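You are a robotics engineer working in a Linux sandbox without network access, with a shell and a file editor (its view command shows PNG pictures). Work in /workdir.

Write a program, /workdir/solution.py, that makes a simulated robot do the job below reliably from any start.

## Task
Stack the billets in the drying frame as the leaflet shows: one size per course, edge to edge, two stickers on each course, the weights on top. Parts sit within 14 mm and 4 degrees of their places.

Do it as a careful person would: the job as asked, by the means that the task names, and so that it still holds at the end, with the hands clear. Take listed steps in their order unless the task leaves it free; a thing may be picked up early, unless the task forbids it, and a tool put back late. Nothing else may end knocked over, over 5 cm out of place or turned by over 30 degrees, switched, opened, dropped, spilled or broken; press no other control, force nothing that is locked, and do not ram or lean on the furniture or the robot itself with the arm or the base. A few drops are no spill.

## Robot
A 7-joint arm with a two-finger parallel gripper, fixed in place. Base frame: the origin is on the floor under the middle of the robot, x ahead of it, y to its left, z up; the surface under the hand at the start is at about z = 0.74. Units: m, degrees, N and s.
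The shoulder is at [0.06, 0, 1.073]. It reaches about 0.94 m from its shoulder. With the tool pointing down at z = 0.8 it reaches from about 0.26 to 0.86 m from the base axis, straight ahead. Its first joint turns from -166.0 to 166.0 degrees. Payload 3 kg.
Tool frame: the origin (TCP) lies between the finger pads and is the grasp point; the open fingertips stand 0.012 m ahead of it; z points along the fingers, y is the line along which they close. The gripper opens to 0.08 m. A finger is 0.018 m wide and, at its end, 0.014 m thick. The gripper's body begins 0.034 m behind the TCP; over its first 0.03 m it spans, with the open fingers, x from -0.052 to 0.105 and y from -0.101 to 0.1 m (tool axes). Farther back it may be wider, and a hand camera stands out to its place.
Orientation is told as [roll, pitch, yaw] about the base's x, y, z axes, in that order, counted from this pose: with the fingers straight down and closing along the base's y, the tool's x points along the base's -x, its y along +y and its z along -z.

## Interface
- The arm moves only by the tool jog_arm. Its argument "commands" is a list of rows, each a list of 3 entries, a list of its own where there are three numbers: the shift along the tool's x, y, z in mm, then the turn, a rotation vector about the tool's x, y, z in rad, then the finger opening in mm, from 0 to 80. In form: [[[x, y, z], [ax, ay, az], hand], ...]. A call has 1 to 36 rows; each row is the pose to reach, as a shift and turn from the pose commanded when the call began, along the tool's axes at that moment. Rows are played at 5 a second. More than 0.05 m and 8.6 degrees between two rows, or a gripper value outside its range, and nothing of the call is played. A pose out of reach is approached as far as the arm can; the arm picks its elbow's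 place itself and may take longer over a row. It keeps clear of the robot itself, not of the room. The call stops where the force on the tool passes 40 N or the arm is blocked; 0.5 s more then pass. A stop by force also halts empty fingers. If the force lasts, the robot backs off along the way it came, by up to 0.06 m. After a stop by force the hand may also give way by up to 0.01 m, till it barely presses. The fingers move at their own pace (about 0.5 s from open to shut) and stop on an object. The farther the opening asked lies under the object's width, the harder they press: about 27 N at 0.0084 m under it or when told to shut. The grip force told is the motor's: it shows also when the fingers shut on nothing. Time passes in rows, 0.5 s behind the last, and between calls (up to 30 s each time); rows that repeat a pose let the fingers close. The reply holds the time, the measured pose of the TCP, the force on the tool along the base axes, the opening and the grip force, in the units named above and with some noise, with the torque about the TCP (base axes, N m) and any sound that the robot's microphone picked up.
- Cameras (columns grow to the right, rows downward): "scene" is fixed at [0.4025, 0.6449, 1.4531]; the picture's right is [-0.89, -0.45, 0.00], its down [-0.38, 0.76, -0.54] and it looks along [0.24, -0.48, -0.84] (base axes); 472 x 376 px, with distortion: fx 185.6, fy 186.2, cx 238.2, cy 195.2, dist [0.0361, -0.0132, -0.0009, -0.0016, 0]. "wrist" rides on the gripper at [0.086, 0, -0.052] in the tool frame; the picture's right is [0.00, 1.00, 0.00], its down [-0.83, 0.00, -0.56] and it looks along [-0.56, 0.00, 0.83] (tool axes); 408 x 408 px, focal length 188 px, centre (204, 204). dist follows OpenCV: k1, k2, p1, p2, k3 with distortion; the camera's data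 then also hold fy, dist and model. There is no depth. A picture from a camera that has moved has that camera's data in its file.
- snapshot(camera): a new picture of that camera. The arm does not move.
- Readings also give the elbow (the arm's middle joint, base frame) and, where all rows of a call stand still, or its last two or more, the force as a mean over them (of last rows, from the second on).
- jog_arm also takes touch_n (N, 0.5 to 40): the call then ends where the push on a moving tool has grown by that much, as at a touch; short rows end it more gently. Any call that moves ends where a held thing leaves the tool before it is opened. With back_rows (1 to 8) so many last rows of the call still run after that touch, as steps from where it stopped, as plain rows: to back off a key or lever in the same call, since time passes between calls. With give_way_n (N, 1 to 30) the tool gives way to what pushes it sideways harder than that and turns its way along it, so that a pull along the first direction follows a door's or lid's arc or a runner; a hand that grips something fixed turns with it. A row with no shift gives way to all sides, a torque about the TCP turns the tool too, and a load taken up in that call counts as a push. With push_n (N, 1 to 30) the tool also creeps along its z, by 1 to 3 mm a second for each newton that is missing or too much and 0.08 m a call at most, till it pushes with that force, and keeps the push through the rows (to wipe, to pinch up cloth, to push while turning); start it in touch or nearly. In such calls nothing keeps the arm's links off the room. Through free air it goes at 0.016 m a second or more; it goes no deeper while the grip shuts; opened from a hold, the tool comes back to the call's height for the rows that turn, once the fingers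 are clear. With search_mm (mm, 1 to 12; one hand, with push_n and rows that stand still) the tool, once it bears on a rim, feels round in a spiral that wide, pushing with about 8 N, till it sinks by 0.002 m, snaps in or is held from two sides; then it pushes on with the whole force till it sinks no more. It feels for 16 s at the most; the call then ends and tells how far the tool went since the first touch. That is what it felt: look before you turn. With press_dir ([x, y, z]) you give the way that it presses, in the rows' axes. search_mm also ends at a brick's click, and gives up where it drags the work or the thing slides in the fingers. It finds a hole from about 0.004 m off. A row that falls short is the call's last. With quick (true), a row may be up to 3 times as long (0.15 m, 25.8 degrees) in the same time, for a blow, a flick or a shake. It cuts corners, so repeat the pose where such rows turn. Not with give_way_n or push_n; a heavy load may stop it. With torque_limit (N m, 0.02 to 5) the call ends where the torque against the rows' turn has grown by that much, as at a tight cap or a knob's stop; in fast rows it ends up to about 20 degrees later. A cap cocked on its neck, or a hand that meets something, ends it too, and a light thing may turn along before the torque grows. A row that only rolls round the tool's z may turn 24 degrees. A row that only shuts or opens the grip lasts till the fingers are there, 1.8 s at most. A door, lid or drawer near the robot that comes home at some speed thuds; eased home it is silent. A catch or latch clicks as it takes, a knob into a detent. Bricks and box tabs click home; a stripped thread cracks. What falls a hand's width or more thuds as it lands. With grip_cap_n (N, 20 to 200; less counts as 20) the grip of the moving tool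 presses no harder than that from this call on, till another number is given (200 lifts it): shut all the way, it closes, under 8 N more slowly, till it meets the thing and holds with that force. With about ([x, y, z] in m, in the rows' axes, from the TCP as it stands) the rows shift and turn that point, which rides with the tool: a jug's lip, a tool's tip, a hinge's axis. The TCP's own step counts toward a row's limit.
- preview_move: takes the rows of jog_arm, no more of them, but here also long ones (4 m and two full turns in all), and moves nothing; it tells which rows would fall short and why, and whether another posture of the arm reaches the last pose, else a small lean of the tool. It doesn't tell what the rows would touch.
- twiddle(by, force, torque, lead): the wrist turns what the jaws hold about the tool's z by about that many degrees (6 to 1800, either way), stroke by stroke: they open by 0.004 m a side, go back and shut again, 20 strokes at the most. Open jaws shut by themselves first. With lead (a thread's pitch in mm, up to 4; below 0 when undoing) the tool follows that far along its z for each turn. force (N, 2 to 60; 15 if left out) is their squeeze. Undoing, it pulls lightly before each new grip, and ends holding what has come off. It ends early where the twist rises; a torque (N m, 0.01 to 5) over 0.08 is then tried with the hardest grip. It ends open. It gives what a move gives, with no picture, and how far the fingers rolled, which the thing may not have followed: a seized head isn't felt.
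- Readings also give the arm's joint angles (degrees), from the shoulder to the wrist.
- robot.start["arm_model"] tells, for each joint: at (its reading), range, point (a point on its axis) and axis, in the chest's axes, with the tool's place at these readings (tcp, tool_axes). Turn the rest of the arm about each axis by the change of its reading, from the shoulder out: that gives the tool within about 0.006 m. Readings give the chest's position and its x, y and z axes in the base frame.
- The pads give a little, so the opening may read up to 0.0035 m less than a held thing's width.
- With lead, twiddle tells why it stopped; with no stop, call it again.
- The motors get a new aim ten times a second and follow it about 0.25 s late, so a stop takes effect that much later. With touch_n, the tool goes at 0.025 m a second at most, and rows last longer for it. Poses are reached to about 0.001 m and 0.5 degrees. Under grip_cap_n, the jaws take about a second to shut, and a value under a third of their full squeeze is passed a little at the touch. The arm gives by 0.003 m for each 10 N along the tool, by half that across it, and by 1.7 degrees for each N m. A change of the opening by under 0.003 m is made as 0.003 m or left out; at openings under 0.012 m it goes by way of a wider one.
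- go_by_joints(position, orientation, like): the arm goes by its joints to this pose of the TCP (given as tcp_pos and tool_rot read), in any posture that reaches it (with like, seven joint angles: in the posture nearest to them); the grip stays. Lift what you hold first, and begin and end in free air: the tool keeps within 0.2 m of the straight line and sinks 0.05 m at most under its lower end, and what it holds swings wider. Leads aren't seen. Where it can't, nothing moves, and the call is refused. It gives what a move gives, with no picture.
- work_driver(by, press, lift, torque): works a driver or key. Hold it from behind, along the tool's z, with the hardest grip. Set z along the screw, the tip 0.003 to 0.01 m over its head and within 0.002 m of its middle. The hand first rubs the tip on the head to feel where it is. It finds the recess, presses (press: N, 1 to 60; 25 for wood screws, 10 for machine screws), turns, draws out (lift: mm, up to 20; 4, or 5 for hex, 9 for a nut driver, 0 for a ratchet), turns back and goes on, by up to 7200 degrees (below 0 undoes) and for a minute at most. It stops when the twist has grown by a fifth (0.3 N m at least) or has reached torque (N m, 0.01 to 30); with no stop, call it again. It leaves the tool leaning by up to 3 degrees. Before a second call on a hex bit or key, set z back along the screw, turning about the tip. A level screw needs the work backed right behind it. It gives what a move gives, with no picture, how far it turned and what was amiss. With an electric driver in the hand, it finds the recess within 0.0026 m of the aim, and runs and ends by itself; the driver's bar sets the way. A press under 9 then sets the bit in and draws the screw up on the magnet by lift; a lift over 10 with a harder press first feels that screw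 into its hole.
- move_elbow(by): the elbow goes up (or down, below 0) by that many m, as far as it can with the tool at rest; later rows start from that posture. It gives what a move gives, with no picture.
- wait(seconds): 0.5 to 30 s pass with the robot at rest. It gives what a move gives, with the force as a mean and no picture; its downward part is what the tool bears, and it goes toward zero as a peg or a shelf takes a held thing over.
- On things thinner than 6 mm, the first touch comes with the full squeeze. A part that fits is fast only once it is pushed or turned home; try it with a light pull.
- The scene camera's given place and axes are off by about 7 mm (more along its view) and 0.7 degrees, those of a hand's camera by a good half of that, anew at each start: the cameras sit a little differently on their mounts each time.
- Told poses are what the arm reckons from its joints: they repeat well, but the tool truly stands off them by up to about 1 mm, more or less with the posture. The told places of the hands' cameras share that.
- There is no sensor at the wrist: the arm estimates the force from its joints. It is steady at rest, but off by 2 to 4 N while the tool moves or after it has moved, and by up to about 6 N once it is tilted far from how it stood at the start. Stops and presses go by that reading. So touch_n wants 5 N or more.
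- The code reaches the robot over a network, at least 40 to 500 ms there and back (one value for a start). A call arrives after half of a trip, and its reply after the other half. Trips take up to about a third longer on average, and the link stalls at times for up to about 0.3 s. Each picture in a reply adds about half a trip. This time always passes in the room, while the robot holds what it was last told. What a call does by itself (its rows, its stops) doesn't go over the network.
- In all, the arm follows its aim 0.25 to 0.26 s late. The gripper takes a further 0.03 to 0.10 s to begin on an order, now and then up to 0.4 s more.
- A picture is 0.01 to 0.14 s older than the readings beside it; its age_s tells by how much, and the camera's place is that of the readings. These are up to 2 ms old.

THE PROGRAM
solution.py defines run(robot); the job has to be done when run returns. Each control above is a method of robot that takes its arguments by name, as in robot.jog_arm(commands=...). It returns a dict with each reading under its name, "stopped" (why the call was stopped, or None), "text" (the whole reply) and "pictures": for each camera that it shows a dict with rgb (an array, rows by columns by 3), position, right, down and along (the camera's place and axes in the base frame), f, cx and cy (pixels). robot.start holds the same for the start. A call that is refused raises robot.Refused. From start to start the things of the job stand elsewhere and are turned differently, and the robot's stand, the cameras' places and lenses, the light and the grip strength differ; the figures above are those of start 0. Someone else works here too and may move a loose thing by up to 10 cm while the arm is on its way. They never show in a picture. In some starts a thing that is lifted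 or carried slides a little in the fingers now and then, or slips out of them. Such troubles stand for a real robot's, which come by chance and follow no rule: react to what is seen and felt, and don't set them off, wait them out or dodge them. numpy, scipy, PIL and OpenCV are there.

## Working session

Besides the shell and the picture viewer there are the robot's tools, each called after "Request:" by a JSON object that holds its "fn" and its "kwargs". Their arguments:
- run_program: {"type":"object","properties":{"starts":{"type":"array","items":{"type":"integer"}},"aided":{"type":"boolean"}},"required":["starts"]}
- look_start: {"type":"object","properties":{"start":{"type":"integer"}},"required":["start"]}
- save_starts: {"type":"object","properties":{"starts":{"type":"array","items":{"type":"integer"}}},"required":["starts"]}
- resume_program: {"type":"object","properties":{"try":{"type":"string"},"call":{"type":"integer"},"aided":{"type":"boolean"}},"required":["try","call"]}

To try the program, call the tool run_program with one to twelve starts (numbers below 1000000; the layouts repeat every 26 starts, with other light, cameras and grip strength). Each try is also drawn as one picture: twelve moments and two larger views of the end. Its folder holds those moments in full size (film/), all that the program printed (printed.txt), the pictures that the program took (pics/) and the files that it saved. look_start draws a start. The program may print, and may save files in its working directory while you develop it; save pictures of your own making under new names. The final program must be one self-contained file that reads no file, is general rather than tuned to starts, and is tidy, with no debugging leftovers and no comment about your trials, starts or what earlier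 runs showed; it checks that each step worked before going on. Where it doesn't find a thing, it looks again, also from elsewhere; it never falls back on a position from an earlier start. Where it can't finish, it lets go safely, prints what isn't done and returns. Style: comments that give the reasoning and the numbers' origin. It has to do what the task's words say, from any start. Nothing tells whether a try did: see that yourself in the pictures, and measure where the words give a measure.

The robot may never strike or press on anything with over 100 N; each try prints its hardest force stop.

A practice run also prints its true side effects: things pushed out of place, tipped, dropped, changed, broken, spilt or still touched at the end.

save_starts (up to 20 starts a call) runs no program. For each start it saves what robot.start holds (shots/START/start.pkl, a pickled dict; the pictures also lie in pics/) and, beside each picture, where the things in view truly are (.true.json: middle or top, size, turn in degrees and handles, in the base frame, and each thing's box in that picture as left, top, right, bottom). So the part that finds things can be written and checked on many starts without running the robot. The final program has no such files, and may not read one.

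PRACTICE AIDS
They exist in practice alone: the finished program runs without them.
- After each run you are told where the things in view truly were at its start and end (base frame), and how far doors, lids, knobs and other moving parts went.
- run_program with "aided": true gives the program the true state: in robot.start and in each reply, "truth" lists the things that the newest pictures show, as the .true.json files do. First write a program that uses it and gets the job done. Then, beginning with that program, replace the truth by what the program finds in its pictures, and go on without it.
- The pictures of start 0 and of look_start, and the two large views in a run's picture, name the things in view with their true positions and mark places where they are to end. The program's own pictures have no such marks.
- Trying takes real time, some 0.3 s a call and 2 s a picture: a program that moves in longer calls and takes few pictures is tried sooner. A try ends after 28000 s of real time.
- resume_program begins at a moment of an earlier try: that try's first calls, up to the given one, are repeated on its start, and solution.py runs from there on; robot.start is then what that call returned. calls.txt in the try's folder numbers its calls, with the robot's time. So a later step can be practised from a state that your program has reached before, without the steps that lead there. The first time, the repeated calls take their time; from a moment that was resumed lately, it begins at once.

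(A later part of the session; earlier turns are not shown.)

```bash
cd /workdir && cat src/a_head.py src/b_geometry.py src/c_vision.py
```

```text
"""Stacks the billets, stickers and weights in the drying frame.

The wrist camera maps the bench. Every grip, push and set-down is checked against a box model of
the hand and of the room before it is made, and by touch or by a picture afterwards.
Lengths are in m and angles in rad unless a name or comment says otherwise.
"""
import contextlib
import functools
import itertools
from collections import Counter
from typing import NamedTuple

import cv2
import numpy as np
from scipy.optimize import least_squares
from scipy.spatial.transform import Rotation

# ---------------------------------------------------------------------------------- the job

TABLE = 0.74
# Length, width and height of the parts, as measured on the bench.
SIZES = {
    "square billet": (0.280, 0.035, 0.030),
    "narrow billet": (0.280, 0.044, 0.024),
    "wide billet": (0.280, 0.058, 0.018),
    "sticker": (0.192, 0.025, 0.016),
    "weight": (0.244, 0.025, 0.014),
}
BILLETS = [kind for kind in SIZES if kind.endswith("billet")]
# The leaflet's steps, from the bottom up.
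LAYERS = [("square billet", 5), ("sticker", 2), ("narrow billet", 4), ("sticker", 2),
          ("wide billet", 3), ("sticker", 2), ("weight", 2)]

# The frame's x runs along the billets. Two bearers lie across it, joined by two low rails, and
# a post stands on each end of each bearer. Stickers and weights lie right above the bearers.
BEARER_X, POST_Y = 0.100, 0.106
BEARER = (0.030, 0.250, 0.030)
RAIL = (0.170, 0.030, 0.015)
POST = (0.012, 0.012, 0.180)
HOLE = 0.015  # a weight has a hole this wide for each of two posts

# Bench top (depth, width) and leaflet board (height, width), which leans back from the robot.
BENCH = (0.80, 1.35)
LEAFLET = (0.30, 0.42)
LEAFLET_LEAN = np.radians(30)

# --------------------------------------------------------------------------------- geometry

UP = np.array([0.0, 0.0, 1.0])
SIGNS = np.array(list(itertools.product((-1.0, 1.0), repeat=3)))
PAIRS = np.triu_indices(7, 1)


def turn(axis, angle):
    """The matrix of a turn about "x", "y" or "z"."""
    i, j = {"x": (1, 2), "y": (2, 0), "z": (0, 1)}[axis]
    matrix = np.eye(3)
    matrix[i, i] = matrix[j, j] = np.cos(angle)
    matrix[j, i], matrix[i, j] = np.sin(angle), -np.sin(angle)
    return matrix


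def direction(heading):
    return np.array([np.cos(heading), np.sin(heading), 0.0])


def unit(vector):
    return vector / np.linalg.norm(vector)


def cross(a, b):
    """As numpy's, at a fifth of its cost on small arrays."""
    return a[..., [1, 2, 0]] * b[..., [2, 0, 1]] - a[..., [2, 0, 1]] * b[..., [1, 2, 0]]


def wrap(angle, period=2 * np.pi):
    return (angle + period / 2) % period - period / 2


class Box:
    """An oriented box. A part's x runs along its length, y across it and z up."""

    def __init__(self, centre, axes, size, kind=None):
        self.centre = np.array(centre, float)
        self.axes = axes
        self.size = np.array(size, float)
        self.kind = kind
        self.edges = (axes * (self.size / 2 + 1e-5)).T

    @classmethod
    def lying(cls, x, y, yaw, size, kind=None, floor=TABLE):
        return cls((x, y, floor + size[2] / 2), turn("z", yaw), size, kind)

    @property
    def yaw(self):
        return np.arctan2(self.axes[1, 0], self.axes[0, 0])

    @property
    def top(self):
        return self.centre[2] + self.size[2] / 2

    @property
    def on_side(self):
        """Each part is wider than high when it lies as it should."""
        return self.size[2] > self.size[1]

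    @property
    def propped(self):
        """Whether the part lies on something other than the bench."""
        return self.centre[2] > TABLE + self.size[2] / 2 + 0.001

    def point(self, *local):
        return self.centre + self.axes @ local

    def local(self, points):
        return (points - self.centre) @ self.axes

    def at(self, shares):
        """Points that are given in half sizes from the middle."""
        return self.centre + (shares * self.size / 2) @ self.axes.T

    def corners(self):
        return self.at(SIGNS)

    def grown(self, by):
        return Box(self.centre, self.axes, self.size + 2 * np.asarray(by), self.kind)

    def shifted(self, by):
        return Box(self.centre + by, self.axes, self.size, self.kind)

    def facing(self, yaw):
        """The same lying box, named end for end if that brings its yaw nearer to this one."""
        return Box(self.centre, turn("z", yaw + wrap(self.yaw - yaw, np.pi)), self.size, self.kind)

    def along_with(self, old, new):
        """The box that stands to the new box as this one stands to the old."""
        return Box(new.point(*old.local(self.centre)), new.axes @ old.axes.T @ self.axes, self.size, self.kind)

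    def inside(self, *local, size, kind=None):
        """A box with the same axes, placed by this box's coordinates."""
        return Box(self.point(*local), self.axes, size, kind)


def gaps(these, those, sweep=(0, 0, 0)):
    """For each of those boxes the least gap to these, while these move by `sweep`; 0.05 at most.

    Two boxes are apart if they are apart along the cross product of some two of their edges.
    """
    least = np.full(len(those), 0.05)
    if not these or not those:
        return least
    half_sweep = np.asarray(sweep, float) / 2
    centres, edges = [[np.array([read(box) for box in boxes]) for boxes in (these, those)]
                      for read in (lambda box: box.centre, lambda box: box.edges)]
    apart = centres[0][:, None] + half_sweep - centres[1]
    extent = abs(edges[0]).sum(1)[:, None] + abs(edges[1]).sum(1) + abs(half_sweep)
    a, b = np.nonzero((abs(apart) - extent).max(2) < 0.05)
    if not len(a):
        return least
    spans = np.concatenate([edges[0][a], edges[1][b], np.tile(half_sweep, (len(a), 1, 1))], axis=1)
    normals = cross(spans[:, PAIRS[0]], spans[:, PAIRS[1]])
    lengths = np.linalg.norm(normals, axis=2, keepdims=True)
    normals /= np.maximum(lengths, 1e-14)
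    along = abs(normals @ apart[a, b][..., None])[..., 0] - abs(normals @ spans.transpose(0, 2, 1)).sum(2)
    np.minimum.at(least, b, np.where(lengths[..., 0] > 1e-14, along, -np.inf).max(1))
    return least


def gap(these, those, sweep=(0, 0, 0)):
    return gaps(these, those, sweep).min(initial=0.05)


def reaching(height, boxes):
    """Those of the boxes that reach above this height."""
    return [box for box in boxes if box.corners()[:, 2].max() > height]


def moved(old, new):
    """How far a frame's posts have shifted between two of its poses."""
    return max(np.linalg.norm(a.centre - b.centre) for a, b in zip(frame_posts(old), frame_posts(new)))


def frame_pieces(frame):
    """Bearers and rails of a frame that is given as a flat box at table height."""
    bearers = [frame.inside(s * BEARER_X, 0, BEARER[2] / 2, size=BEARER) for s in (-1, 1)]
    return bearers + [frame.inside(0, s * POST_Y, RAIL[2] / 2, size=RAIL) for s in (-1, 1)]


def frame_posts(frame):
    return [frame.inside(a * BEARER_X, b * POST_Y, POST[2] / 2, size=POST)
            for a in (-1, 1) for b in (-1, 1)]


def places(frame):
    """Where the leaflet puts each part, in the order of stacking."""
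    boxes, floor = [], TABLE + BEARER[2]
    for kind, count in LAYERS:
        size = SIZES[kind]
        for k in np.arange(count) - (count - 1) / 2:
            x, y, yaw = (0, k * size[1], 0) if kind in BILLETS else (2 * k * BEARER_X, 0, np.pi / 2)
            boxes.append(Box.lying(*frame.point(x, y, 0)[:2], frame.yaw + yaw, size, kind, floor))
        floor += size[2]
    return boxes


def flat(x, y, yaw, size=(0, 0)):
    return Box((x, y, TABLE), turn("z", yaw), (*size, 0))

# ----------------------------------------------------------------------------------- vision

# The wrist camera's nominal place and axes (right, down, along) in the tool frame.
CAMERA_AT = np.array([0.086, 0.0, -0.0515])
CAMERA_AXES = np.array([[0, -0.8269, -0.5623], [1, 0, 0], [0, -0.5623, 0.8269]])

BLUE = -24  # the bench's tint is -35 to -50, that of all else over -15

# Maps of the bench: 2 mm cells, rows along the base's y and columns along its x.
CELL = 0.002
MAP_ORIGIN = np.array([-0.5, -1.2])
MAP_SHAPE = (1200, 900)


def to_cells(points):
    return (np.asarray(points)[..., :2] - MAP_ORIGIN) / CELL


def from_cells(cells):
    return np.asarray(cells) * CELL + MAP_ORIGIN


def fill(image, points, value=1):
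    """Fills the convex hull of the points, which are given to a fraction of a pixel."""
    hull = cv2.convexHull(np.round(np.clip(points, -30000, 30000) * 8).astype(np.int32))
    cv2.fillConvexPoly(image, hull, value, shift=3)


def footprints(boxes):
    image = np.zeros(MAP_SHAPE, np.uint8)
    for box in boxes:
        fill(image, to_cells(box.corners()))
    return image > 0


def sample(image, pixels, outside):
    grid = pixels.reshape(len(pixels), -1, 2).astype(np.float32)
    values = cv2.remap(image, grid, None, cv2.INTER_LINEAR, borderValue=outside)
    return values.reshape(pixels.shape[:-1])


class View:
    """One wrist picture. `mount` corrects the camera's told place and axes, in its own axes."""

    def __init__(self, picture, opening, mount):
        red, green, blue = picture["rgb"].astype(np.float32).transpose(2, 0, 1)
        # Everything on the bench is warmer than its blue top. The difference gives the sharpest
        # edges; the ratio is the same in shade and in light.
        self.warmth = red - blue
        self.tint = cv2.GaussianBlur(100 * (red - blue) / (red + blue + 40), (0, 0), 0.5)
        self.yellow = 100 * (2 * green - red - blue) / (red + green + blue + 60)
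        # Red against the bench's own blue: about 1 on wood and 0.2 on steel.
        self.light = np.minimum(red / np.percentile(blue[self.tint <= np.percentile(self.tint, 15)], 50), 1)
        # On wood or on the frame, a weight shows by being dark and of no colour.
        self.dark = -np.maximum(red, blue)
        self.steel = ((self.light < 0.55) & (self.tint > BLUE) & (self.tint < 8)).astype(np.float32)
        self.colours = [red, green, blue]
        self.focal = picture["f"]
        self.middle = np.array([picture["cx"], picture["cy"]]) - 0.5
        self.told_eye = np.array(picture["position"])
        told = np.column_stack([picture["right"], picture["down"], picture["along"]])
        self.told_axes = Rotation.from_matrix(told).as_matrix()
        axes = self.told_axes @ CAMERA_AXES.T
        self.tool = Box(self.told_eye - axes @ CAMERA_AT, axes, (0, 0, 0))
        self.opening = opening
        self.set_mount(mount)

    def set_mount(self, mount):
        self.eye = self.told_eye + self.told_axes @ mount[:3]
        self.axes = self.told_axes @ Rotation.from_rotvec(mount[3:]).as_matrix()

    def project(self, points):
        local = (points - self.eye) @ self.axes
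        return local[..., :2] / np.maximum(local[..., 2:], 1e-3) * self.focal + self.middle

    def hidden(self, boxes=()):
        """Pixels that the hand or one of the boxes covers."""
        half = self.opening / 2
        hand = [self.tool.inside(0, 0, -0.043, size=(0.066, 0.2, 0.022))]
        for side in (-1, 1):
            hand.append(self.tool.inside(0, side * (half + 0.007), 0, size=(0.03, 0.026, 0.036)))
            hand.append(self.tool.inside(0, side * (half + 0.018), -0.022, size=(0.03, 0.03, 0.036)))
        image = np.zeros(self.tint.shape, np.uint8)
        for box in [*hand, *boxes]:
            # A box that reaches behind the camera is cut off 10 mm before it.
            corners = box.corners()
            depth = (corners - self.eye) @ self.axes[:, 2:] - 0.01
            if depth.max() > 0:
                a, b = np.nonzero((depth > 0) & (depth.T <= 0))
                cuts = (corners[b] * depth[a] - corners[a] * depth[b]) / (depth[a] - depth[b])
                fill(image, self.project(np.vstack([corners[depth[:, 0] > 0], cuts])))
        return image

    def from_above(self, image, height):
        """The image laid on the map at this height; NaN where it is seen too flatly or not at all."""
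        lens = np.array([[self.focal, 0, self.middle[0]], [0, self.focal, self.middle[1]], [0, 0, 1]])
        plane = np.column_stack([(CELL, 0, 0), (0, CELL, 0), (*MAP_ORIGIN, height) - self.eye])
        laid = cv2.warpPerspective(image, lens @ self.axes.T @ plane, MAP_SHAPE[::-1],
                                   flags=cv2.INTER_LINEAR | cv2.WARP_INVERSE_MAP, borderValue=np.nan)
        near = np.zeros(MAP_SHAPE, np.uint8)
        radius = int(1.5 * (self.eye[2] - height) / CELL)
        cv2.circle(near, tuple(int(v) for v in to_cells(self.eye)), radius, 1, -1)
        laid[near == 0] = np.nan
        return laid


def maps(views, feature, boxes=(), heights=(0.004, 0.011)):
    """A feature as each view sees it at these heights over the bench, but for what the boxes hide."""
    for view in views:
        image = np.where(view.hidden(boxes), np.nan, getattr(view, feature)).astype(np.float32)
        for height in heights:
            yield view.from_above(image, TABLE + height)


def carve(*arguments, **options):
    """The least value that any view sees at each cell of the map.

    A part hides the blue behind it in some views only, so the least tint leaves its footprint.
    Two heights within the thinnest part trim both its near and its far side.
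    """
    return functools.reduce(np.fmin, maps(*arguments, **options))


def blend(*arguments, **options):
    """The mean over the views at each cell of the map: it evens out glare and the arm's shadow."""
    total = count = 0
    for laid in maps(*arguments, **options):
        total, count = total + np.nan_to_num(laid), count + np.isfinite(laid)
    return (total / np.maximum(count, 1)).astype(np.float32)


def outline(box, eye):
    """Points 8 mm apart on the edges that bound the box as the eye sees it, with their axes.

    The points are given in half sizes of the box.
    """
    seen = box.local(eye) / (box.size / 2)
    points, along = [], []
    for k in range(3):
        i, j = (k + 1) % 3, (k + 2) % 3
        steps = np.linspace(-1, 1, 2 * max(int(box.size[k] / 0.008), 2) + 1)[1::2]
        for a, b in itertools.product((-1, 1), repeat=2):
            if (a * seen[i] > 1) != (b * seen[j] > 1):
                edge = np.empty((len(steps), 3))
                edge[:, i], edge[:, j], edge[:, k] = a, b, steps
                points.append(edge)
                along += [k] * len(steps)
    return np.vstack(points), np.array(along)


def find_edges(view, box, others, reach, feature="warmth"):
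    """Seeks the step down in a feature within `reach` pixels of the box's outline.

    Returns, for each outline point in plain view: its place on the box, the pixel of the step,
    the outward normal and whether there is a step at all.
    """
    local, along = outline(box, view.eye)
    points = box.at(local)
    pixels = view.project(points)
    tangent = view.project(points + 1e-3 * box.axes.T[along]) - pixels
    tangent /= np.linalg.norm(tangent, axis=1, keepdims=True) + 1e-9
    normal = tangent[:, ::-1] * (1, -1)
    inward = view.project(box.at(local * np.eye(3)[along]))
    normal *= np.sign(((pixels - inward) * normal).sum(1))[:, None]

    def across(steps):
        return pixels[:, None] + np.asarray(steps)[:, None] * normal[:, None]

    steps = np.arange(-reach - 1, reach + 1.01, 0.5)
    profile = np.mean([sample(getattr(view, feature), across(steps) + k * tangent[:, None], np.nan)
                       for k in (-1.5, 0, 1.5)], axis=0)
    covered = sample(view.hidden(others).astype(np.float32), across([-2, 0, 2, 3.5]), 1).max(1)
    plain = (covered < 0.1) & np.isfinite(profile).all(1) & ((points - view.eye) @ view.axes[:, 2] > 0.02)
    drop = np.nan_to_num(profile[:, :-4] - profile[:, 4:])
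    best = np.clip(drop.argmax(1), 1, drop.shape[1] - 2)
    before, peak, after = (drop[np.arange(len(best)), best + d] for d in (-1, 0, 1))
    offset = steps[best + 2] + 0.25 * (before - after) / np.minimum(before - 2 * peak + after, -1e-6)
    offset += 0.4  # the shade at a thing's foot puts the step this far inside its true outline
    # 5 grey levels stand out of the grain; scratches and shadows dim the blue by less than a fifth.
    blue = -np.nan_to_num(profile[np.arange(len(best)), best + 4])
    found = (peak > np.maximum(5, 0.2 * blue)) & (peak >= before) & (peak >= after)
    return local[plain], (pixels + offset[:, None] * normal)[plain], normal[plain], found[plain]


def fit_edges(views, build, start, others, reaches, feature="warmth"):
    """Adjusts the numbers from which `build` makes boxes till their outlines lie on the edges.

    Returns the numbers and, for each outline point in plain view, its miss in pixels and whether
    it lies on an end.
    """
    numbers = np.array(start, float)
    for reach in reaches:
        boxes = build(numbers)
        edges = [(view, i, *find_edges(view, box, boxes[:i] + boxes[i + 1:] + others, reach, feature))
                 for view in views for i, box in enumerate(boxes)]
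        found = np.concatenate([edge[5] for edge in edges])
        ends = np.concatenate([abs(edge[2][:, 0]) == 1 for edge in edges])
        if found.sum() < 12:
            return numbers, np.full(len(found), np.inf), ends

        def misses(trial):
            boxes = build(trial)
            return np.concatenate([
                ((view.project(boxes[i].at(local)) - pixels) * normal).sum(1)
                for view, i, local, pixels, normal, _ in edges])

        # The weak pull towards the start holds what the edges in view leave open.
        numbers = least_squares(lambda trial: np.r_[misses(trial)[found], 20 * (trial - start)], numbers,
                                loss="cauchy", f_scale=max(reach / 5, 1.2), x_scale=1e-3, max_nfev=15).x
    return numbers, np.where(found, abs(misses(numbers)), np.inf), ends


def hit_share(misses, within=2):
    return np.sum(misses < within) / max(len(misses), 1)
```

```bash
cd /workdir && cat src/d_find.py
```

```text
LEAST_PATCH = 300  # cells; a quarter of a sticker


def opened(mask, width):
    """The mask without what is narrower than so many cells."""
    return cv2.morphologyEx(mask.astype(np.uint8), cv2.MORPH_OPEN, np.ones((width, width)))


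def largest_patch(mask, join):
    """Map points of the largest patch in the mask; gaps up to `join` wide do not part it."""
    width = int(join / CELL) + 1
    mask = opened(mask, 3)
    count, labels = cv2.connectedComponents(cv2.dilate(mask, np.ones((width, width))))
    if count < 2:
        return np.zeros((0, 2))
    largest = np.bincount(labels[mask > 0]).argmax()
    return from_cells(np.argwhere((labels == largest) & (mask > 0))[:, ::-1])


def enclose(points):
    """The smallest flat rectangle round the points."""
    (x, y), size, angle = cv2.minAreaRect(points.astype(np.float32))
    return flat(x, y, np.radians(angle), size)


def find_bench(tint):
    """The bench top as a flat box whose x points away from the robot, or None."""
    blue = largest_patch(tint < BLUE, join=0)
    if len(blue) * CELL ** 2 < 0.15:
        return None
    seen = enclose(blue)
    ahead = min(seen.yaw + np.arange(4) * np.pi / 2, key=lambda yaw: -seen.centre @ turn("z", yaw)[:, 0])
    axes = turn("z", ahead)
    local = blue @ axes[:2, :2]
    rim = 0.005  # the blue is worn off at least this far all round
    (front, right), left = local.min(0) - rim, local[:, 1].max() + rim
    x, y, _ = axes @ (front + BENCH[0] / 2, (left + right) / 2, 0)
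    return flat(x, y, ahead, (BENCH[0], left - right))


def find_frame(views, bench):
    """The frame to about a centimetre and a quarter turn, or None."""
    on_bench = footprints([bench])
    yellow = blend(views, "yellow", heights=[0.015])
    # The frame, and nothing else, is yellow over 2 % of the bench. Its edge lies at half that level.
    plain, full = np.percentile(yellow[on_bench], (50, 99.3))
    cells = largest_patch(on_bench & (yellow > (plain + full) / 2), join=0.03)
    if len(cells) < 100:
        return None
    seen = enclose(cells)
    return flat(*seen.centre[:2], seen.yaw) if np.all(abs(seen.size[:2] - 0.24) < 0.04) else None


def calibrate(views, rough):
    """Fits the frame's pose and the camera's mount together. Returns both and the share of hits.

    The frame is nearly square, so both quarter turns are tried: only one puts the high bearers
    where the pictures show them.
    """
    def build(numbers):
        for view in views:
            view.set_mount(numbers[3:])
        return frame_pieces(flat(*numbers[:3]))

    fits = []
    for yaw in (rough.yaw, rough.yaw + np.pi / 2):
        numbers = np.r_[rough.centre[:2], yaw, np.zeros(6)]
        for reaches in ((12, 8), (5, 3, 2.5)):
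            posts = [post.grown(0.003) for post in frame_posts(flat(*numbers[:3]))]
            numbers, misses, _ = fit_edges(views, build, numbers, posts, reaches)
        fits.append((flat(*numbers[:3]), numbers[3:], hit_share(misses, 1)))
    return max(fits, key=lambda fit: fit[2])


def refit_frame(views, frame, others):
    """The frame moved to where the pictures show it, and the misses of its outline."""
    posts = [post.grown(0.003) for post in frame_posts(frame)]
    numbers, misses, _ = fit_edges(views, lambda n: frame_pieces(flat(*n)), (*frame.centre[:2], frame.yaw),
                                   others + posts, (8, 4, 2.5))
    return flat(*numbers), misses


def leaflet_box(x, y, yaw):
    """The board whose lower edge has its middle at x, y."""
    axes = turn("z", yaw) @ turn("y", LEAFLET_LEAN - np.pi / 2)
    return Box((x, y, TABLE) + axes[:, 0] * LEAFLET[0] / 2, axes, (*LEAFLET, 0.004))


def find_leaflet(views, bench, tint):
    """The leaflet's board, or None. Its foot is the nearest broad band on the bench with no blue."""
    cells = np.argwhere(footprints([bench.inside(0.18, 0, 0, size=(0.36, 1.0, 0))]))[:, ::-1]
    depth = (from_cells(cells) - bench.centre[:2]) @ bench.axes[:2, 0]
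    gain = np.full(MAP_SHAPE, -1, np.float32)
    gain[cells[:, 1], cells[:, 0]] = np.where(tint[cells[:, 1], cells[:, 0]] > BLUE, 1 - 2 * depth, -1)
    _, band = max((best_cover(gain, cells, bench.yaw + swing, (0.08, LEAFLET[1], 0))
                   for swing in np.radians(np.arange(-20, 21))), key=lambda cover: cover[0])
    foot = band.point(-0.04, 0, 0)
    near = [view for view in views if np.linalg.norm((view.eye - foot)[:2]) < 0.5]
    numbers, *_ = fit_edges(near, lambda n: [leaflet_box(*n)], (*foot[:2], band.yaw), [], (6, 3))
    # A part beside the foot can draw the band sideways, so the side edges are sought along it.
    board = leaflet_box(*numbers)
    aside = max((step * board.axes[:, 1] for step in np.arange(-0.1, 0.1, 0.005)),
                key=lambda by: sum(find_edges(view, board.shifted(by), [], 3)[3].sum() for view in near))
    numbers, misses, _ = fit_edges(near, lambda n: [leaflet_box(*n)], numbers + (*aside[:2], 0), [], (5, 3))
    return leaflet_box(*numbers) if hit_share(misses, 1.5) > 0.5 else None


def patches(mask):
    contours = cv2.findContours(mask, cv2.RETR_EXTERNAL, cv2.CHAIN_APPROX_NONE)[0]
    return [contour for contour in contours if cv2.contourArea(contour) > LEAST_PATCH]


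def directions(contour):
    """The directions in which a part may lie in this patch: along its long sides or its whole."""
    corners = cv2.approxPolyDP(contour, 3, True)[:, 0]
    yaws = [np.arctan2(*side[::-1]) for side in corners - np.roll(corners, 1, 0) if np.hypot(*side) > 25]
    return yaws + [enclose(from_cells(contour[:, 0])).yaw + k * np.pi / 2 for k in (0, 1)]


def propose_parts(tint, light, ground, wanted):
    """Rough boxes of the wanted kinds that cover the patches on the open ground which are not blue."""
    ground = ground & np.isfinite(tint)
    over = np.nan_to_num(tint - np.median(tint[ground & (tint < BLUE)]))
    # Shaded gaps between parts read up to 15 over the plain blue, the black weights 20 or more. Steel
    # is also dark (0.6 at most, with its sheen) over a patch larger than any knot in the wood.
    steel = np.zeros(MAP_SHAPE, np.uint8)
    if "weight" in wanted:
        cv2.drawContours(steel, patches(opened(ground & (over > 17) & (light < 0.78), 5)), -1, 1, -1)
    steel = cv2.dilate(steel, np.ones((3, 3)))  # blurred with blue, black reads as blue, so steel looks too narrow
    # The edge of wood lies halfway between it and the blue beside it.
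    level = np.maximum(cv2.blur(cv2.dilate(over, np.ones((9, 9))), (3, 3)), 22)
    wood = opened(ground & (over > 0.55 * level) & (steel == 0), 4)
    boxes = []
    for dark, contour in [(dark, contour) for dark, mask in ((True, steel), (False, wood)) for contour in patches(mask)]:
        # A box gains by this patch and loses by blue; hidden ground and other patches hardly count.
        gain = np.where(ground, np.clip(3 * (over / level - 0.5), -1, -0.1), -0.1).astype(np.float32)
        cv2.drawContours(gain, [contour], 0, 1, -1)
        kinds = [kind for kind in wanted if (kind == "weight") == dark]
        while kinds:
            gain[footprints([box.grown(0.004) for box in boxes]) & (gain > 0)] = -0.1
            score, box = max((best_cover(gain, contour[:, 0], yaw, SIZES[kind], kind)
                              for yaw in directions(contour) for kind in kinds), key=lambda cover: cover[0])
            if score < LEAST_PATCH:
                break
            boxes.append(box)
    return boxes


def best_cover(gain, cells, yaw, size, kind=None):
    """The box of this size and direction, near these cells, that holds the most gain."""
    axes = turn("z", yaw)[:2, :2]
    span = [int(round(length / CELL)) for length in size[:2]]
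    corner = (cells @ axes).min(0) - span
    shape = (cells @ axes).max(0) + span - corner
    turned = cv2.warpAffine(gain, np.c_[axes, axes @ corner], tuple(int(n) for n in shape),
                            flags=cv2.INTER_LINEAR | cv2.WARP_INVERSE_MAP)
    _, score, _, place = cv2.minMaxLoc(cv2.boxFilter(turned, -1, span, normalize=False))
    return score, Box.lying(*from_cells(axes @ (corner + place)), yaw, size, kind)


def nearest_views(views, box, count=6):
    return sorted(views, key=lambda view: np.linalg.norm(view.project(box.centre) - (204, 150))
                  + 300 * np.linalg.norm(view.eye - box.centre))[:count]


def refit(views, part, others, reaches=(5, 2.5)):
    """The part moved in its plane to where the pictures show it, and the share of hits.

    A part that lies off along its length still shows its sides, so the ends in view have to show
    too. A weight's hole, 20 mm from its end, can pass for that end, hence the further tries.
    """
    def build(numbers):
        return [Box((*numbers[:2], part.centre[2]), turn("z", numbers[2]) @ part.axes, part.size, part.kind)]

    others, feature = (reaching(part.top, others), "dark") if part.propped else (others, "warmth")
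    fits = []
    for along in (0, 0.018, -0.018):
        numbers, misses, ends = fit_edges(views, build, (*part.point(along, 0, 0)[:2], 0), others, reaches, feature)
        end_hits = hit_share(misses[ends]) if ends.sum() > 2 else 0.5
        fits.append((build(numbers)[0], hit_share(misses) if end_hits > 0.4 else 0))
        if end_hits > 0.8 and fits[-1][1] > fits[0][1] - 0.05:
            return fits[-1]
    return fits[0]


def classify(views, rough, others):
    """The part that a rough box stands for, by its measured size. It may lie on its side."""
    numbers, *_ = fit_edges(views, lambda n: [Box.lying(*n[:3], n[3:])],
                           (*rough.centre[:2], rough.yaw, *rough.size), others, (6, 4, 2.5))
    # Widths are measured to 1 mm, heights to 2 mm and lengths, with an end hidden, to 10 mm. A part
    # seldom lies on its side, so that reading has to be better by 2.5 of these steps.
    poses = [(kind, size) for kind, (length, width, height) in SIZES.items()
             if (kind == "weight") == (rough.kind == "weight")
             for size in ((length, width, height), (length, height, width))]
    kind, size = min(poses, key=lambda pose: np.linalg.norm((numbers[3:] - pose[1]) / (0.01, 0.001, 0.002))
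                     + 2.5 * (pose[1][2] > pose[1][1]))
    return Box.lying(*numbers[:3], size, kind)


def find_parts(views, ground, fixed, rims, wanted):
    """The parts that lie flat on the open ground; `wanted` counts how many of each kind there are."""
    tint = carve(views, "tint", fixed)
    # A shaded side is as dark as steel, so lightness is read at the lowest and at the highest tops.
    light = np.maximum(*(blend(views, "light", fixed, [height]) for height in (0.015, 0.028)))
    parts = []
    # A later round looks at what is left over, for the kinds that are still missing.
    for _ in range(3):
        missing = wanted - Counter(part.kind for part in parts)
        if not missing:
            break
        rough = propose_parts(tint, light, ground & ~footprints([part.grown(0.005) for part in parts]), missing)
        fits = []
        for box in rough:
            near, others = nearest_views(views, box), fixed + parts + [other for other in rough if other is not box]
            fits.append(refit(near, classify(near, box, others), others + rims, (3, 2.5)))
        # Where a weight's outline cuts into something else, it does not lie flat.
        for part, hits in sorted(fits, key=lambda fit: (fit[0].kind == "weight", -fit[1])):
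            if hits > 0.7 and missing[part.kind] > 0 and gap([part], parts + fixed) > -0.006:
                parts.append(part)
                missing[part.kind] -= 1
    return parts


def find_propped(views, ground, solids):
    """A weight that has fallen on other things, at any height up to the post tops; or None."""
    size, rough = SIZES["weight"], []
    for height in np.arange(0.02, POST[2] + 0.015, 0.012):
        steel = np.where(ground, blend(views, "steel", reaching(TABLE + height, solids), [height]), 0)
        for contour in patches(opened(steel > 0.5, 4)):
            score, box = max((best_cover(steel - 0.3, contour[:, 0], yaw, size) for yaw in directions(contour)),
                             key=lambda cover: cover[0])
            rough.append((score, box.shifted((height - size[2]) * UP)))

    def build(numbers):
        return [Box(numbers[:3], turn("z", numbers[3]) @ turn("y", numbers[4]), size, "weight")]

    fits = []
    for (_, box), slope in itertools.product(sorted(rough, key=lambda cover: -cover[0])[:4], (0, 0.2, -0.2)):
        near = nearest_views(views, box)
        numbers, *_ = fit_edges(near, build, (*box.centre, box.yaw, slope), reaching(box.top + 0.01, solids),
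                                (12, 8, 5, 3), "dark")
        fits.append(refit(near, *build(numbers), solids, (3, 2.5)))
        note(" fit", 0, fits[-1][0].centre * 1e3, np.degrees(numbers[3:]), fits[-1][1])  # DEV
    weight, hits = max(fits, key=lambda fit: fit[1], default=(None, 0))
    return weight if hits > 0.7 else None


def first_step(view, pixels):
    """The index of the first marked change of colour along a line of pixels, or None.

    What lies behind a held part may give stronger edges than the part, but only farther on.
    """
    colours = np.array([sample(image, pixels, np.nan) for image in view.colours])
    change = np.nan_to_num(np.linalg.norm(colours[..., 4:] - colours[..., :-4], axis=0)).mean(0)
    # A true step stands 25 times over the grain or more.
    marked = np.flatnonzero(change > max(8 * np.percentile(change, 25), 0.25 * change.max()))
    return marked[0] + change[marked[0]:][:6].argmax() + 2 if len(marked) else None


def measure_held(view, weight):
    """How far a held weight has tilted in the fingers, and how far it lies off along its length.

    The fingers fix its sides. How far apart these look gives its depth and tilt, and the hole
    under the camera then gives its place along its length, to 3 mm.
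    """
    def build(sink, tilt, aside, swing):
        axes = weight.axes @ turn("y", tilt) @ turn("z", swing)
        return Box(weight.point(0, aside, -sink), axes, weight.size, weight.kind)

    def top_lines(box, xs, ys):
        """Pixels of a grid on the box's top, with x counted towards the camera."""
        x, y = np.broadcast_arrays(xs * np.sign(weight.local(view.eye)[0]), ys)
        return view.project(box.at(np.stack([x, y, np.full(x.shape, box.size[2] / 2)], -1) / (box.size / 2)))

    outward, beside = np.arange(0.002, 0.02, 0.00025), np.array([[-0.001], [0], [0.001]])
    rim = [(x, side, first_step(view, top_lines(weight, x + beside, side * outward)))
           for x in np.linspace(0.036, 0.092, 25) for side in (-1, 1)]
    xs, sides, ys = np.array([(x, side, side * outward[k]) for x, side, k in rim if k]).reshape(-1, 3).T
    edges = top_lines(weight, xs, ys)[:, 0]
    numbers = least_squares(lambda trial: top_lines(build(*trial), xs, sides * weight.size[1] / 2)[:, 0] - edges,
                            np.zeros(4), loss="cauchy", x_scale=1e-3).x
    along = np.arange(0.082, 0.12, 0.0002)
    k = first_step(view, top_lines(build(*numbers), along, beside))
    hole = along[k] if k else np.inf
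    note(" held", numbers[[0, 2]] * 1e3, np.degrees(numbers[[1, 3]]), hole * 1e3, len(xs))  # DEV
    return abs(numbers[1]), abs(hole - (POST_Y - HOLE / 2))


def measure_course(view, course, others):
    """The billets of the top course as they lie, by the course's outline, and the share of hits."""
    def build(numbers):
        return [Box((x, y, billet.centre[2]), turn("z", yaw), billet.size, billet.kind)
                for billet, (x, y, yaw) in zip(course, numbers.reshape(-1, 3))]

    start = np.ravel([(*billet.centre[:2], billet.yaw) for billet in course])
    numbers, misses, _ = fit_edges([view], build, start, others, (10, 5, 3))
    return build(numbers), hit_share(misses)
```

```bash
cd /workdir && cat src/e_arm.py src/f_bench.py
```

```text
# ---------------------------------------------------------------------------------- the arm

SHOULDER = np.array([0.06, 0.0, 1.073])
COLUMN = Box(SHOULDER - 0.2 * UP, np.eye(3), (0.18, 0.22, 0.7))  # the robot's own first links
FINGERS_DOWN = np.diag([-1.0, 1.0, -1.0])
OPEN = 0.08
TIP = 0.0127  # the fingertips stand this far ahead of the TCP
FINGER = 0.0145  # a finger's thickness over its first 17 mm
CRUISE = 0.99  # at this TCP height a held billet passes 40 mm over the posts


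class Trouble(Exception):
    """A step did not go as planned, so the bench has to be looked at anew."""


class FellShort(Trouble):
    """The arm's joints could not follow."""


class Pose(Box):
    """A pose of the TCP. The camera looks along the heading; a positive pitch lifts it."""

    def __init__(self, centre, heading, pitch=0.0, roll=0.0):
        axes = turn("z", heading) @ turn("y", pitch) @ turn("x", roll) @ FINGERS_DOWN
        super().__init__(centre, axes, (0, 0, 0))
        self.heading, self.pitch, self.roll = heading, pitch, roll

    def shifted(self, by):
        return Pose(self.centre + by, self.heading, self.pitch, self.roll)

    def at_height(self, z):
        return self.shifted(UP * (z - self.centre[2]))

    def is_like(self, other):
        return np.linalg.norm(self.centre - other.centre) < 0.005 and abs(self.axes - other.axes).max() < 0.06

    def polar(self):
        """Radius and bearing about the first joint, height, twist of the wrist, pitch and roll."""
        x, y, _ = self.centre - SHOULDER
        bearing = np.arctan2(y, x)
        twist = wrap(self.heading - bearing - np.pi / 4) + np.pi / 4  # 45 degrees is the last joint's middle
        return np.array([np.hypot(x, y), bearing, self.centre[2], twist, self.pitch, self.roll])

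    @classmethod
    def from_polar(cls, radius, bearing, z, twist, pitch, roll):
        centre = (SHOULDER[0] + radius * np.cos(bearing), radius * np.sin(bearing), z)
        return cls(centre, bearing + twist, pitch, roll)

    def along_with(self, old, new):
        """The pose that stands to the new box as this one stands to the old. Both lie level."""
        swing = new.yaw - old.yaw
        centre = new.centre + turn("z", swing) @ (self.centre - old.centre)
        return Pose(centre, self.heading + swing, self.pitch, self.roll)

    def wrist(self, towards=SHOULDER):
        """Where the fifth and sixth joints meet: 0.207 up the tool and 0.088 towards the arm."""
        x, y, _ = self.local(towards)
        return self.point(*(0.088 / np.hypot(x, y) * np.array([x, y])), -0.207)

    def forearm(self):
        """Boxes round the wrist and the forearm, with the elbow up. They bulge 0.13 to the left."""
        span = SHOULDER - self.wrist()
        # The upper arm is 0.327 long and the forearm 0.393; its axis passes 12 degrees over the elbow.
        stretch = np.linalg.norm(span)
        rise = np.arccos(min((stretch ** 2 + 0.393 ** 2 - 0.327 ** 2) / (2 * stretch * 0.393), 1)) + np.radians(12)
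        back = np.cos(rise) * unit(span) + np.sin(rise) * unit(UP - unit(span) * unit(span)[2])
        # The wrist turns to the forearm's upper end; where that lies on the tool's axis, to the shoulder.
        wrist = self.wrist(self.wrist() + 0.384 * back + 0.06 * unit(span * (1, 1, 0)))
        left = unit(cross(self.axes[:, 2], wrist - self.centre))
        level = unit(cross(left, UP))
        housing = Box(wrist + 0.037 * left, np.column_stack([level, left, cross(level, left)]), (0, 0, 0))
        link = Box(housing.centre + 0.22 * back, np.column_stack([back, left, cross(back, left)]), (0.32, 0.186, 0.1))
        # The housing is round, 0.104 across.
        return [link] + [housing.inside(0, 0, 0, size=(long, 0.186, high)) for long, high in ((0.04, 0.104), (0.08, 0.076))]

    def fold(self):
        """The wrist's distance from the first joint's axis. Under 0.215 the elbow has to swing out."""
        return np.linalg.norm((self.wrist() - SHOULDER)[:2])

    def reachable(self):
        """Stretched, the wrist is 0.719 from the shoulder, and the last joint turns 160 degrees each way.

        The tightest fold, 0.17, is kept for work on the stack, where no other pose may be left.
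        """
        twist = self.polar()[3]
        return (np.linalg.norm(self.wrist() - SHOULDER) < 0.713 and abs(twist - np.pi / 4) < np.radians(153)
                and self.fold() > (0.215 if self.centre[2] < 0.794 else 0.174 - 0.03 * min(np.cos(twist), 0)))

    def fingers(self, opening):
        # Thickness and span along the tool's z of the tip, the bend and the root.
        shape = [(FINGER, -0.005, TIP), (0.019, -0.012, -0.005), (0.027, -0.034, -0.012)]
        return [self.inside(0, side * (opening + thick) / 2, (z0 + z1) / 2, size=(0.019, thick, z1 - z0))
                for side in (-1, 1) for thick, z0, z1 in shape]

    def body(self):
        """The gripper behind its fingers, the camera with its bracket, and the arm's last links."""
        # Span along x, half width along y and span along z.
        shape = [(-0.021, 0.021, 0.101, -0.105, -0.034), (-0.032, 0.032, 0.07, -0.105, -0.034),
                 (-0.052, 0, 0.018, -0.09, -0.043), (0, 0.105, 0.015, -0.1, -0.04),
                 (-0.046, 0.046, 0.046, -0.29, -0.105)]
        boxes = [self.inside((x0 + x1) / 2, 0, (z0 + z1) / 2, size=(x1 - x0, 2 * half, z1 - z0))
                 for x0, x1, half, z0, z1 in shape]
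        return boxes + self.forearm()


class Arm:
    """Moves the tool through poses of the base frame, each time from where it is measured to be."""

    def __init__(self, robot):
        self.robot = robot
        self.opening = OPEN
        self.held = None  # a box in the tool's frame
        self.read(robot.start)

    def read(self, reply):
        roll, pitch, heading = np.radians(reply["tool_rot"])
        self.pose = Pose(reply["tcp_pos"], heading, pitch, roll)
        self.finger_gap = reply["finger_gap"]
        self.reply = reply

    def take(self, part):
        """From now on the part rides with the tool."""
        self.held = Box(self.pose.local(part.centre), self.pose.axes.T @ part.axes, part.size, part.kind)

    def carried(self, pose):
        """The held part, if any, as it would lie with the tool at this pose."""
        held = self.held
        return [Box(pose.point(*held.centre), pose.axes @ held.axes, held.size, held.kind)] if held else []

    def jog(self, poses, **options):
        """One call. Returns why it was stopped, if it was."""
        rows = [[(1000 * self.pose.local(pose.centre)).tolist(),
                 Rotation.from_matrix(self.pose.axes.T @ pose.axes).as_rotvec().tolist(),
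                 1000 * self.opening] for pose in poses]
        self.read(self.robot.jog_arm(commands=rows, **options))
        if self.held and self.finger_gap < 0.01:
            self.held = None
            raise Trouble("the part slipped out of the fingers")
        return self.reply["stopped"]

    def follow(self, path):
        """Runs through closely spaced poses in free air and checks that the arm got there."""
        path = path + path[-1:]  # a row at rest lets the arm settle
        while path:
            # A row's turn is a rotation vector from the call's first pose: keep it under a half turn.
            turns = [Rotation.from_matrix(self.pose.axes.T @ pose.axes).magnitude() for pose in path[:36]]
            count = next((i for i, angle in enumerate(turns) if angle > 2.9), len(turns))
            stopped = self.jog(path[:count])
            if stopped:
                raise Trouble(stopped)
            if np.linalg.norm(self.pose.centre - path[count - 1].centre) > 0.012:
                raise FellShort("the arm fell short")
            path = path[count:]

    def wound(self):
        """Past the upright upper arm, joints 1 and 3 can wind up against each other, towards their stops."""
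        return abs(self.reply["joint angles"][2]) > 85

    def unwind(self):
        """At a radius of 0.53 the upper arm stands upright, so the two joints turn back with the tool at rest."""
        _, bearing, _, twist, _, _ = self.pose.polar()
        note(" unwind", self.reply["joint angles"])  # DEV
        self.jog(spaced([self.pose, Pose.from_polar(0.53, bearing, 1.05, twist, 0, 0)])[:36])
        self.raise_elbow()
        plain = [np.degrees(bearing), 0, 0, 125, 0, 55, -np.degrees(twist)]
        with contextlib.suppress(self.robot.Refused):
            self.read(self.robot.go_by_joints(position=self.reply["tcp_pos"], orientation=self.reply["tool_rot"], like=plain))
        note(" ->", self.reply["joint angles"][:3])  # DEV

    def raise_elbow(self):
        """Turns of the tool drag the elbow sideways; the model of the forearm has it upright."""
        left = direction(self.pose.polar()[1] + np.pi / 2)
        if abs((self.reply["elbow"] - self.pose.wrist()) @ left) > 0.045:
            self.read(self.robot.move_elbow(by=0.3))

    def line(self, goal):
        self.follow(spaced([self.pose, goal], straight=True))

    def feel(self, goal, force=6, step=0.0025):
        """Creeps straight to the goal. Returns whether something stopped the tool on the way."""
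        start = self.pose
        count = int(np.linalg.norm(goal.centre - start.centre) / step) + 1
        path = [goal.shifted((start.centre - goal.centre) * (1 - k / count)) for k in range(1, count + 1)] + [goal]
        for rows in (path[k:k + 36] for k in range(0, len(path), 36)):
            if self.jog(rows, touch_n=force):
                return True
            if np.linalg.norm(self.pose.centre - rows[-1].centre) > 0.006:
                raise FellShort("the arm fell short")
        return False

    def set_opening(self, opening):
        self.opening = float(np.clip(opening, 0, OPEN))
        self.jog([self.pose] * 2)


def spaced(corners, straight=False, step=0.04):
    """Poses from corner to corner, a row apart, with a gentle start and end.

    The way runs round the first joint, or straight. Rows may be 0.05 and 8.6 degrees apart.
    """
    if straight:
        first = corners[0]
        keys = np.array([[*pose.centre, first.heading + wrap(pose.heading - first.heading), pose.pitch, pose.roll]
                         for pose in corners])
    else:
        keys = np.array([pose.polar() for pose in corners])
    fine = np.vstack([np.linspace(a, b, 40, endpoint=False) for a, b in zip(keys, keys[1:])] + [keys[-1:]])

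    def pose_of(key):
        return Pose(key[:3], *key[3:]) if straight else Pose.from_polar(*key)

    poses = [pose_of(key) for key in fine]
    turns = Rotation.from_matrix([a.axes.T @ b.axes for a, b in zip(poses, poses[1:])]).magnitude()
    shifts = np.linalg.norm(np.diff([pose.centre for pose in poses], axis=0), axis=1)
    rows = np.r_[0, np.cumsum(np.maximum(shifts / step, turns / np.radians(7.5)))]
    pace = np.ones(int(rows[-1]) + 3)
    pace[[0, -1]], pace[[1, -2]] = 0.3, 0.7
    marks = np.cumsum(pace) / pace.sum() * rows[-1]
    return [pose_of(key) for key in np.column_stack([np.interp(marks, rows, column) for column in fine.T])]


# -------------------------------------------------------------------------- looking round


def found(thing, name):
    if thing is None:
        raise Trouble(f"{name} was not found")
    return thing


class Workplace:
    """What is known of the bench, and the moves that look at it."""

    def __init__(self, robot):
        self.robot = robot
        self.arm = Arm(robot)
        self.mount = np.zeros(6)
        self.bench = self.leaflet = self.frame = None
        self.loose = []
        self.stack = []
        self.surveys = 0

    def room(self):
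        """The leaflet, and the walls that stand 0.06 behind the bench and 0.08 from its ends."""
        if not self.bench:
            return []
        walls = [self.bench.inside(BENCH[0] / 2 + 0.06 + 0.05, 0, 0.4, size=(0.1, 2, 1))]
        walls += [self.bench.inside(0, side * (self.bench.size[1] / 2 + 0.075 + 0.05), 0.4, size=(2, 0.1, 1))
                  for side in (-1, 1)]
        return walls + ([self.leaflet] if self.leaflet else [])

    def fixtures(self):
        return self.room() + frame_posts(self.frame) + frame_pieces(self.frame)

    def screens(self):
        """The fixtures and the stack, which hide the bench in pictures. The posts blur 3 mm wider."""
        posts = [post.grown(0.003) for post in frame_posts(self.frame)]
        return posts + frame_pieces(self.frame) + self.stack + [self.leaflet]

    def rims(self):
        """The worn rim of the bench and the floor beyond it: no blue shows there."""
        depth, width = self.bench.size[:2] / 2 - 0.025
        return [self.bench.inside(-depth - 0.1, 0, 0, size=(0.2, 2, 0)),
                *[self.bench.inside(0, side * (width + 0.1), 0, size=(1, 0.2, 0)) for side in (-1, 1)]]

    def all_but(self, parts):
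        """All that can be mistaken for these parts' outline, or hide it."""
        return [box for box in self.loose + self.screens() + self.rims() if box not in parts]

    def holds(self, part):
        """Whether the part lies wholly on the bench."""
        return np.all(abs(self.bench.local(part.corners())[:, :2]) < self.bench.size[:2] / 2)

    def route(self, goal):
        """Up, over and down to the goal; the way bends towards the robot where the room is tight."""
        def clear(pose):
            held = self.arm.carried(pose)
            return (pose.reachable() and gap(pose.body() + held, self.room()) > 0.02
                    and gap(held, [COLUMN]) > 0.02)

        start = self.arm.pose
        height = max(CRUISE, min(start.centre[2], goal.centre[2]))
        over = [pose.at_height(max(height, pose.centre[2])) for pose in (start, goal)]
        if not all(map(clear, spaced(over)[2:-2])):
            over[1:1] = [Pose.from_polar(0.45, *pose.polar()[1:]) for pose in over]
        return spaced([start, *over, goal])

    def travel(self, goal):
        arm = self.arm
        try:
            arm.follow(self.route(goal))
        except FellShort:
            if not arm.wound():
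                raise
        if arm.wound():
            arm.unwind()
            arm.follow(self.route(goal))
        arm.raise_elbow()

    def look(self):
        return View(self.robot.snapshot(camera="wrist")["pictures"]["wrist"], self.arm.finger_gap, self.mount)

    def look_from(self, poses):
        """Pictures from those of the poses that the arm can safely take."""
        views = []
        for pose in poses:
            if pose.reachable() and gap(pose.body() + pose.fingers(OPEN), self.room()) > 0.03:
                self.travel(pose)
                views.append(self.look())
        return views

    def sweep(self, phase):
        """Pictures along an arc close round the robot, to both sides till the bench ends."""
        views = []
        for bearings in (np.arange(0, 111, 22), np.arange(-22, -111, -22)):  # beyond, the arm meets its stand
            for bearing in np.radians(bearings + 10 * phase * np.sign(bearings)):
                views += self.look_from([Pose.from_polar(0.42 + 0.05 * phase, bearing, 1.01, 0, 0.35, 0)])
                if np.mean(views[-1].tint[:200] < BLUE) < 0.12:
                    break
        return views

    def look_round_frame(self, frame):
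        bearing = Pose(frame.centre, 0).polar()[1]
        return self.look_from([Pose((*frame.centre[:2], 1.0), bearing + np.radians(twist))
                               for twist in (-90, 0, 90, 175)])

    def ring(self, radius, pitch, step, phase):
        """Poses on an arc about the robot, as far as it lies over the bench, starting at the nearer end."""
        poses = [Pose.from_polar(radius, bearing, 1.015, 0, pitch, 0)
                 for bearing in np.arange(-2.4, 2.4, step) + phase * step]
        poses = [pose for pose in poses if np.all(abs(self.bench.local(pose.centre)[:2]) < self.bench.size[:2] / 2 + 0.04)]
        here = self.arm.pose.polar()[1]
        return poses if abs(poses[0].polar()[1] - here) < abs(poses[-1].polar()[1] - here) else poses[::-1]

    def ground(self):
        """The map's cells where a loose part can be told from the bench."""
        behind_leaflet = flat(*self.leaflet.point(0.03, 0, 0)[:2], self.leaflet.yaw, (0.18, 0.5))
        covered = [behind_leaflet, *self.stack, *[piece.grown(0.005) for piece in frame_pieces(self.frame)]]
        return footprints([self.bench.grown((-0.02, -0.02, 0))]) & ~footprints(covered)

    def survey_frame(self, views):
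        """Measures the frame from four sides; while it is bare, the camera's mount too. Returns those views."""
        if self.stack:
            close = self.look_round_frame(self.frame)
            frame, misses = refit_frame(close, self.frame, self.stack + self.loose + self.rims())
            note(" frame", self.frame.local(frame.centre)[:2] * 1e3, np.degrees(frame.yaw - self.frame.yaw), len(misses), hit_share(misses))  # DEV
            # Half hidden by the stack it is measured to 1 mm only, so a lesser shift is not believed.
            if hit_share(misses) > 0.7 and moved(self.frame, frame) > 0.002:
                self.stack = [part.along_with(self.frame, frame) for part in self.stack]
                self.frame = frame
            return close
        rough = found(find_frame(views, self.bench), "the frame")
        close = self.look_round_frame(rough)
        near = [view for view in views if np.linalg.norm((view.eye - rough.centre)[:2]) < 0.33]
        frame, mount, hits = calibrate(close + near, rough)
        note(" frame", hits)  # DEV
        if hits < 0.7:  # a good fit has 0.9
            raise Trouble("the frame's outline is not plain")
        self.frame, self.mount = frame.facing(self.bench.yaw - np.pi / 2), mount
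        return close

    def survey(self):
        """Maps the bench, each time from other places. It looks once more where parts are missing."""
        phase = 0.38 * self.surveys % 1
        self.surveys += 1
        if self.leaflet:
            views = self.look_from(self.ring(0.42, 0.35, 0.38, phase))
        else:
            views = self.sweep(phase)
            self.bench = found(find_bench(carve(views, "tint")), "the bench")
        views += self.survey_frame(views)
        wanted = Counter(part.kind for part in places(self.frame)[len(self.stack):])
        before = self.loose  # DEV
        for radius, pitch, offset in ((0.63, 0.2, 0), (0.55, 0, 0.5)):
            views += self.look_from(self.ring(radius, pitch, 0.25, phase + offset))
            for view in views:
                view.set_mount(self.mount)
            if not self.leaflet:
                tint = carve(views, "tint")
                self.bench = found(find_bench(tint), "the bench")
                self.leaflet = found(find_leaflet(views, self.bench, tint), "the leaflet")
            self.loose = find_parts(views, self.ground(), self.screens(), self.rims(), wanted)
            missing = wanted - Counter(part.kind for part in self.loose)
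            note("survey", dict(missing), [(p.kind, p.centre[:2] * 1e3, p.size[2] * 1e3) for p in self.loose if before and min([np.linalg.norm(p.centre - q.centre) for q in before] + [1]) > 0.006])  # DEV
            if not missing:
                break
        if before or missing: keep("resurvey", views, before, self.stack)  # DEV
```

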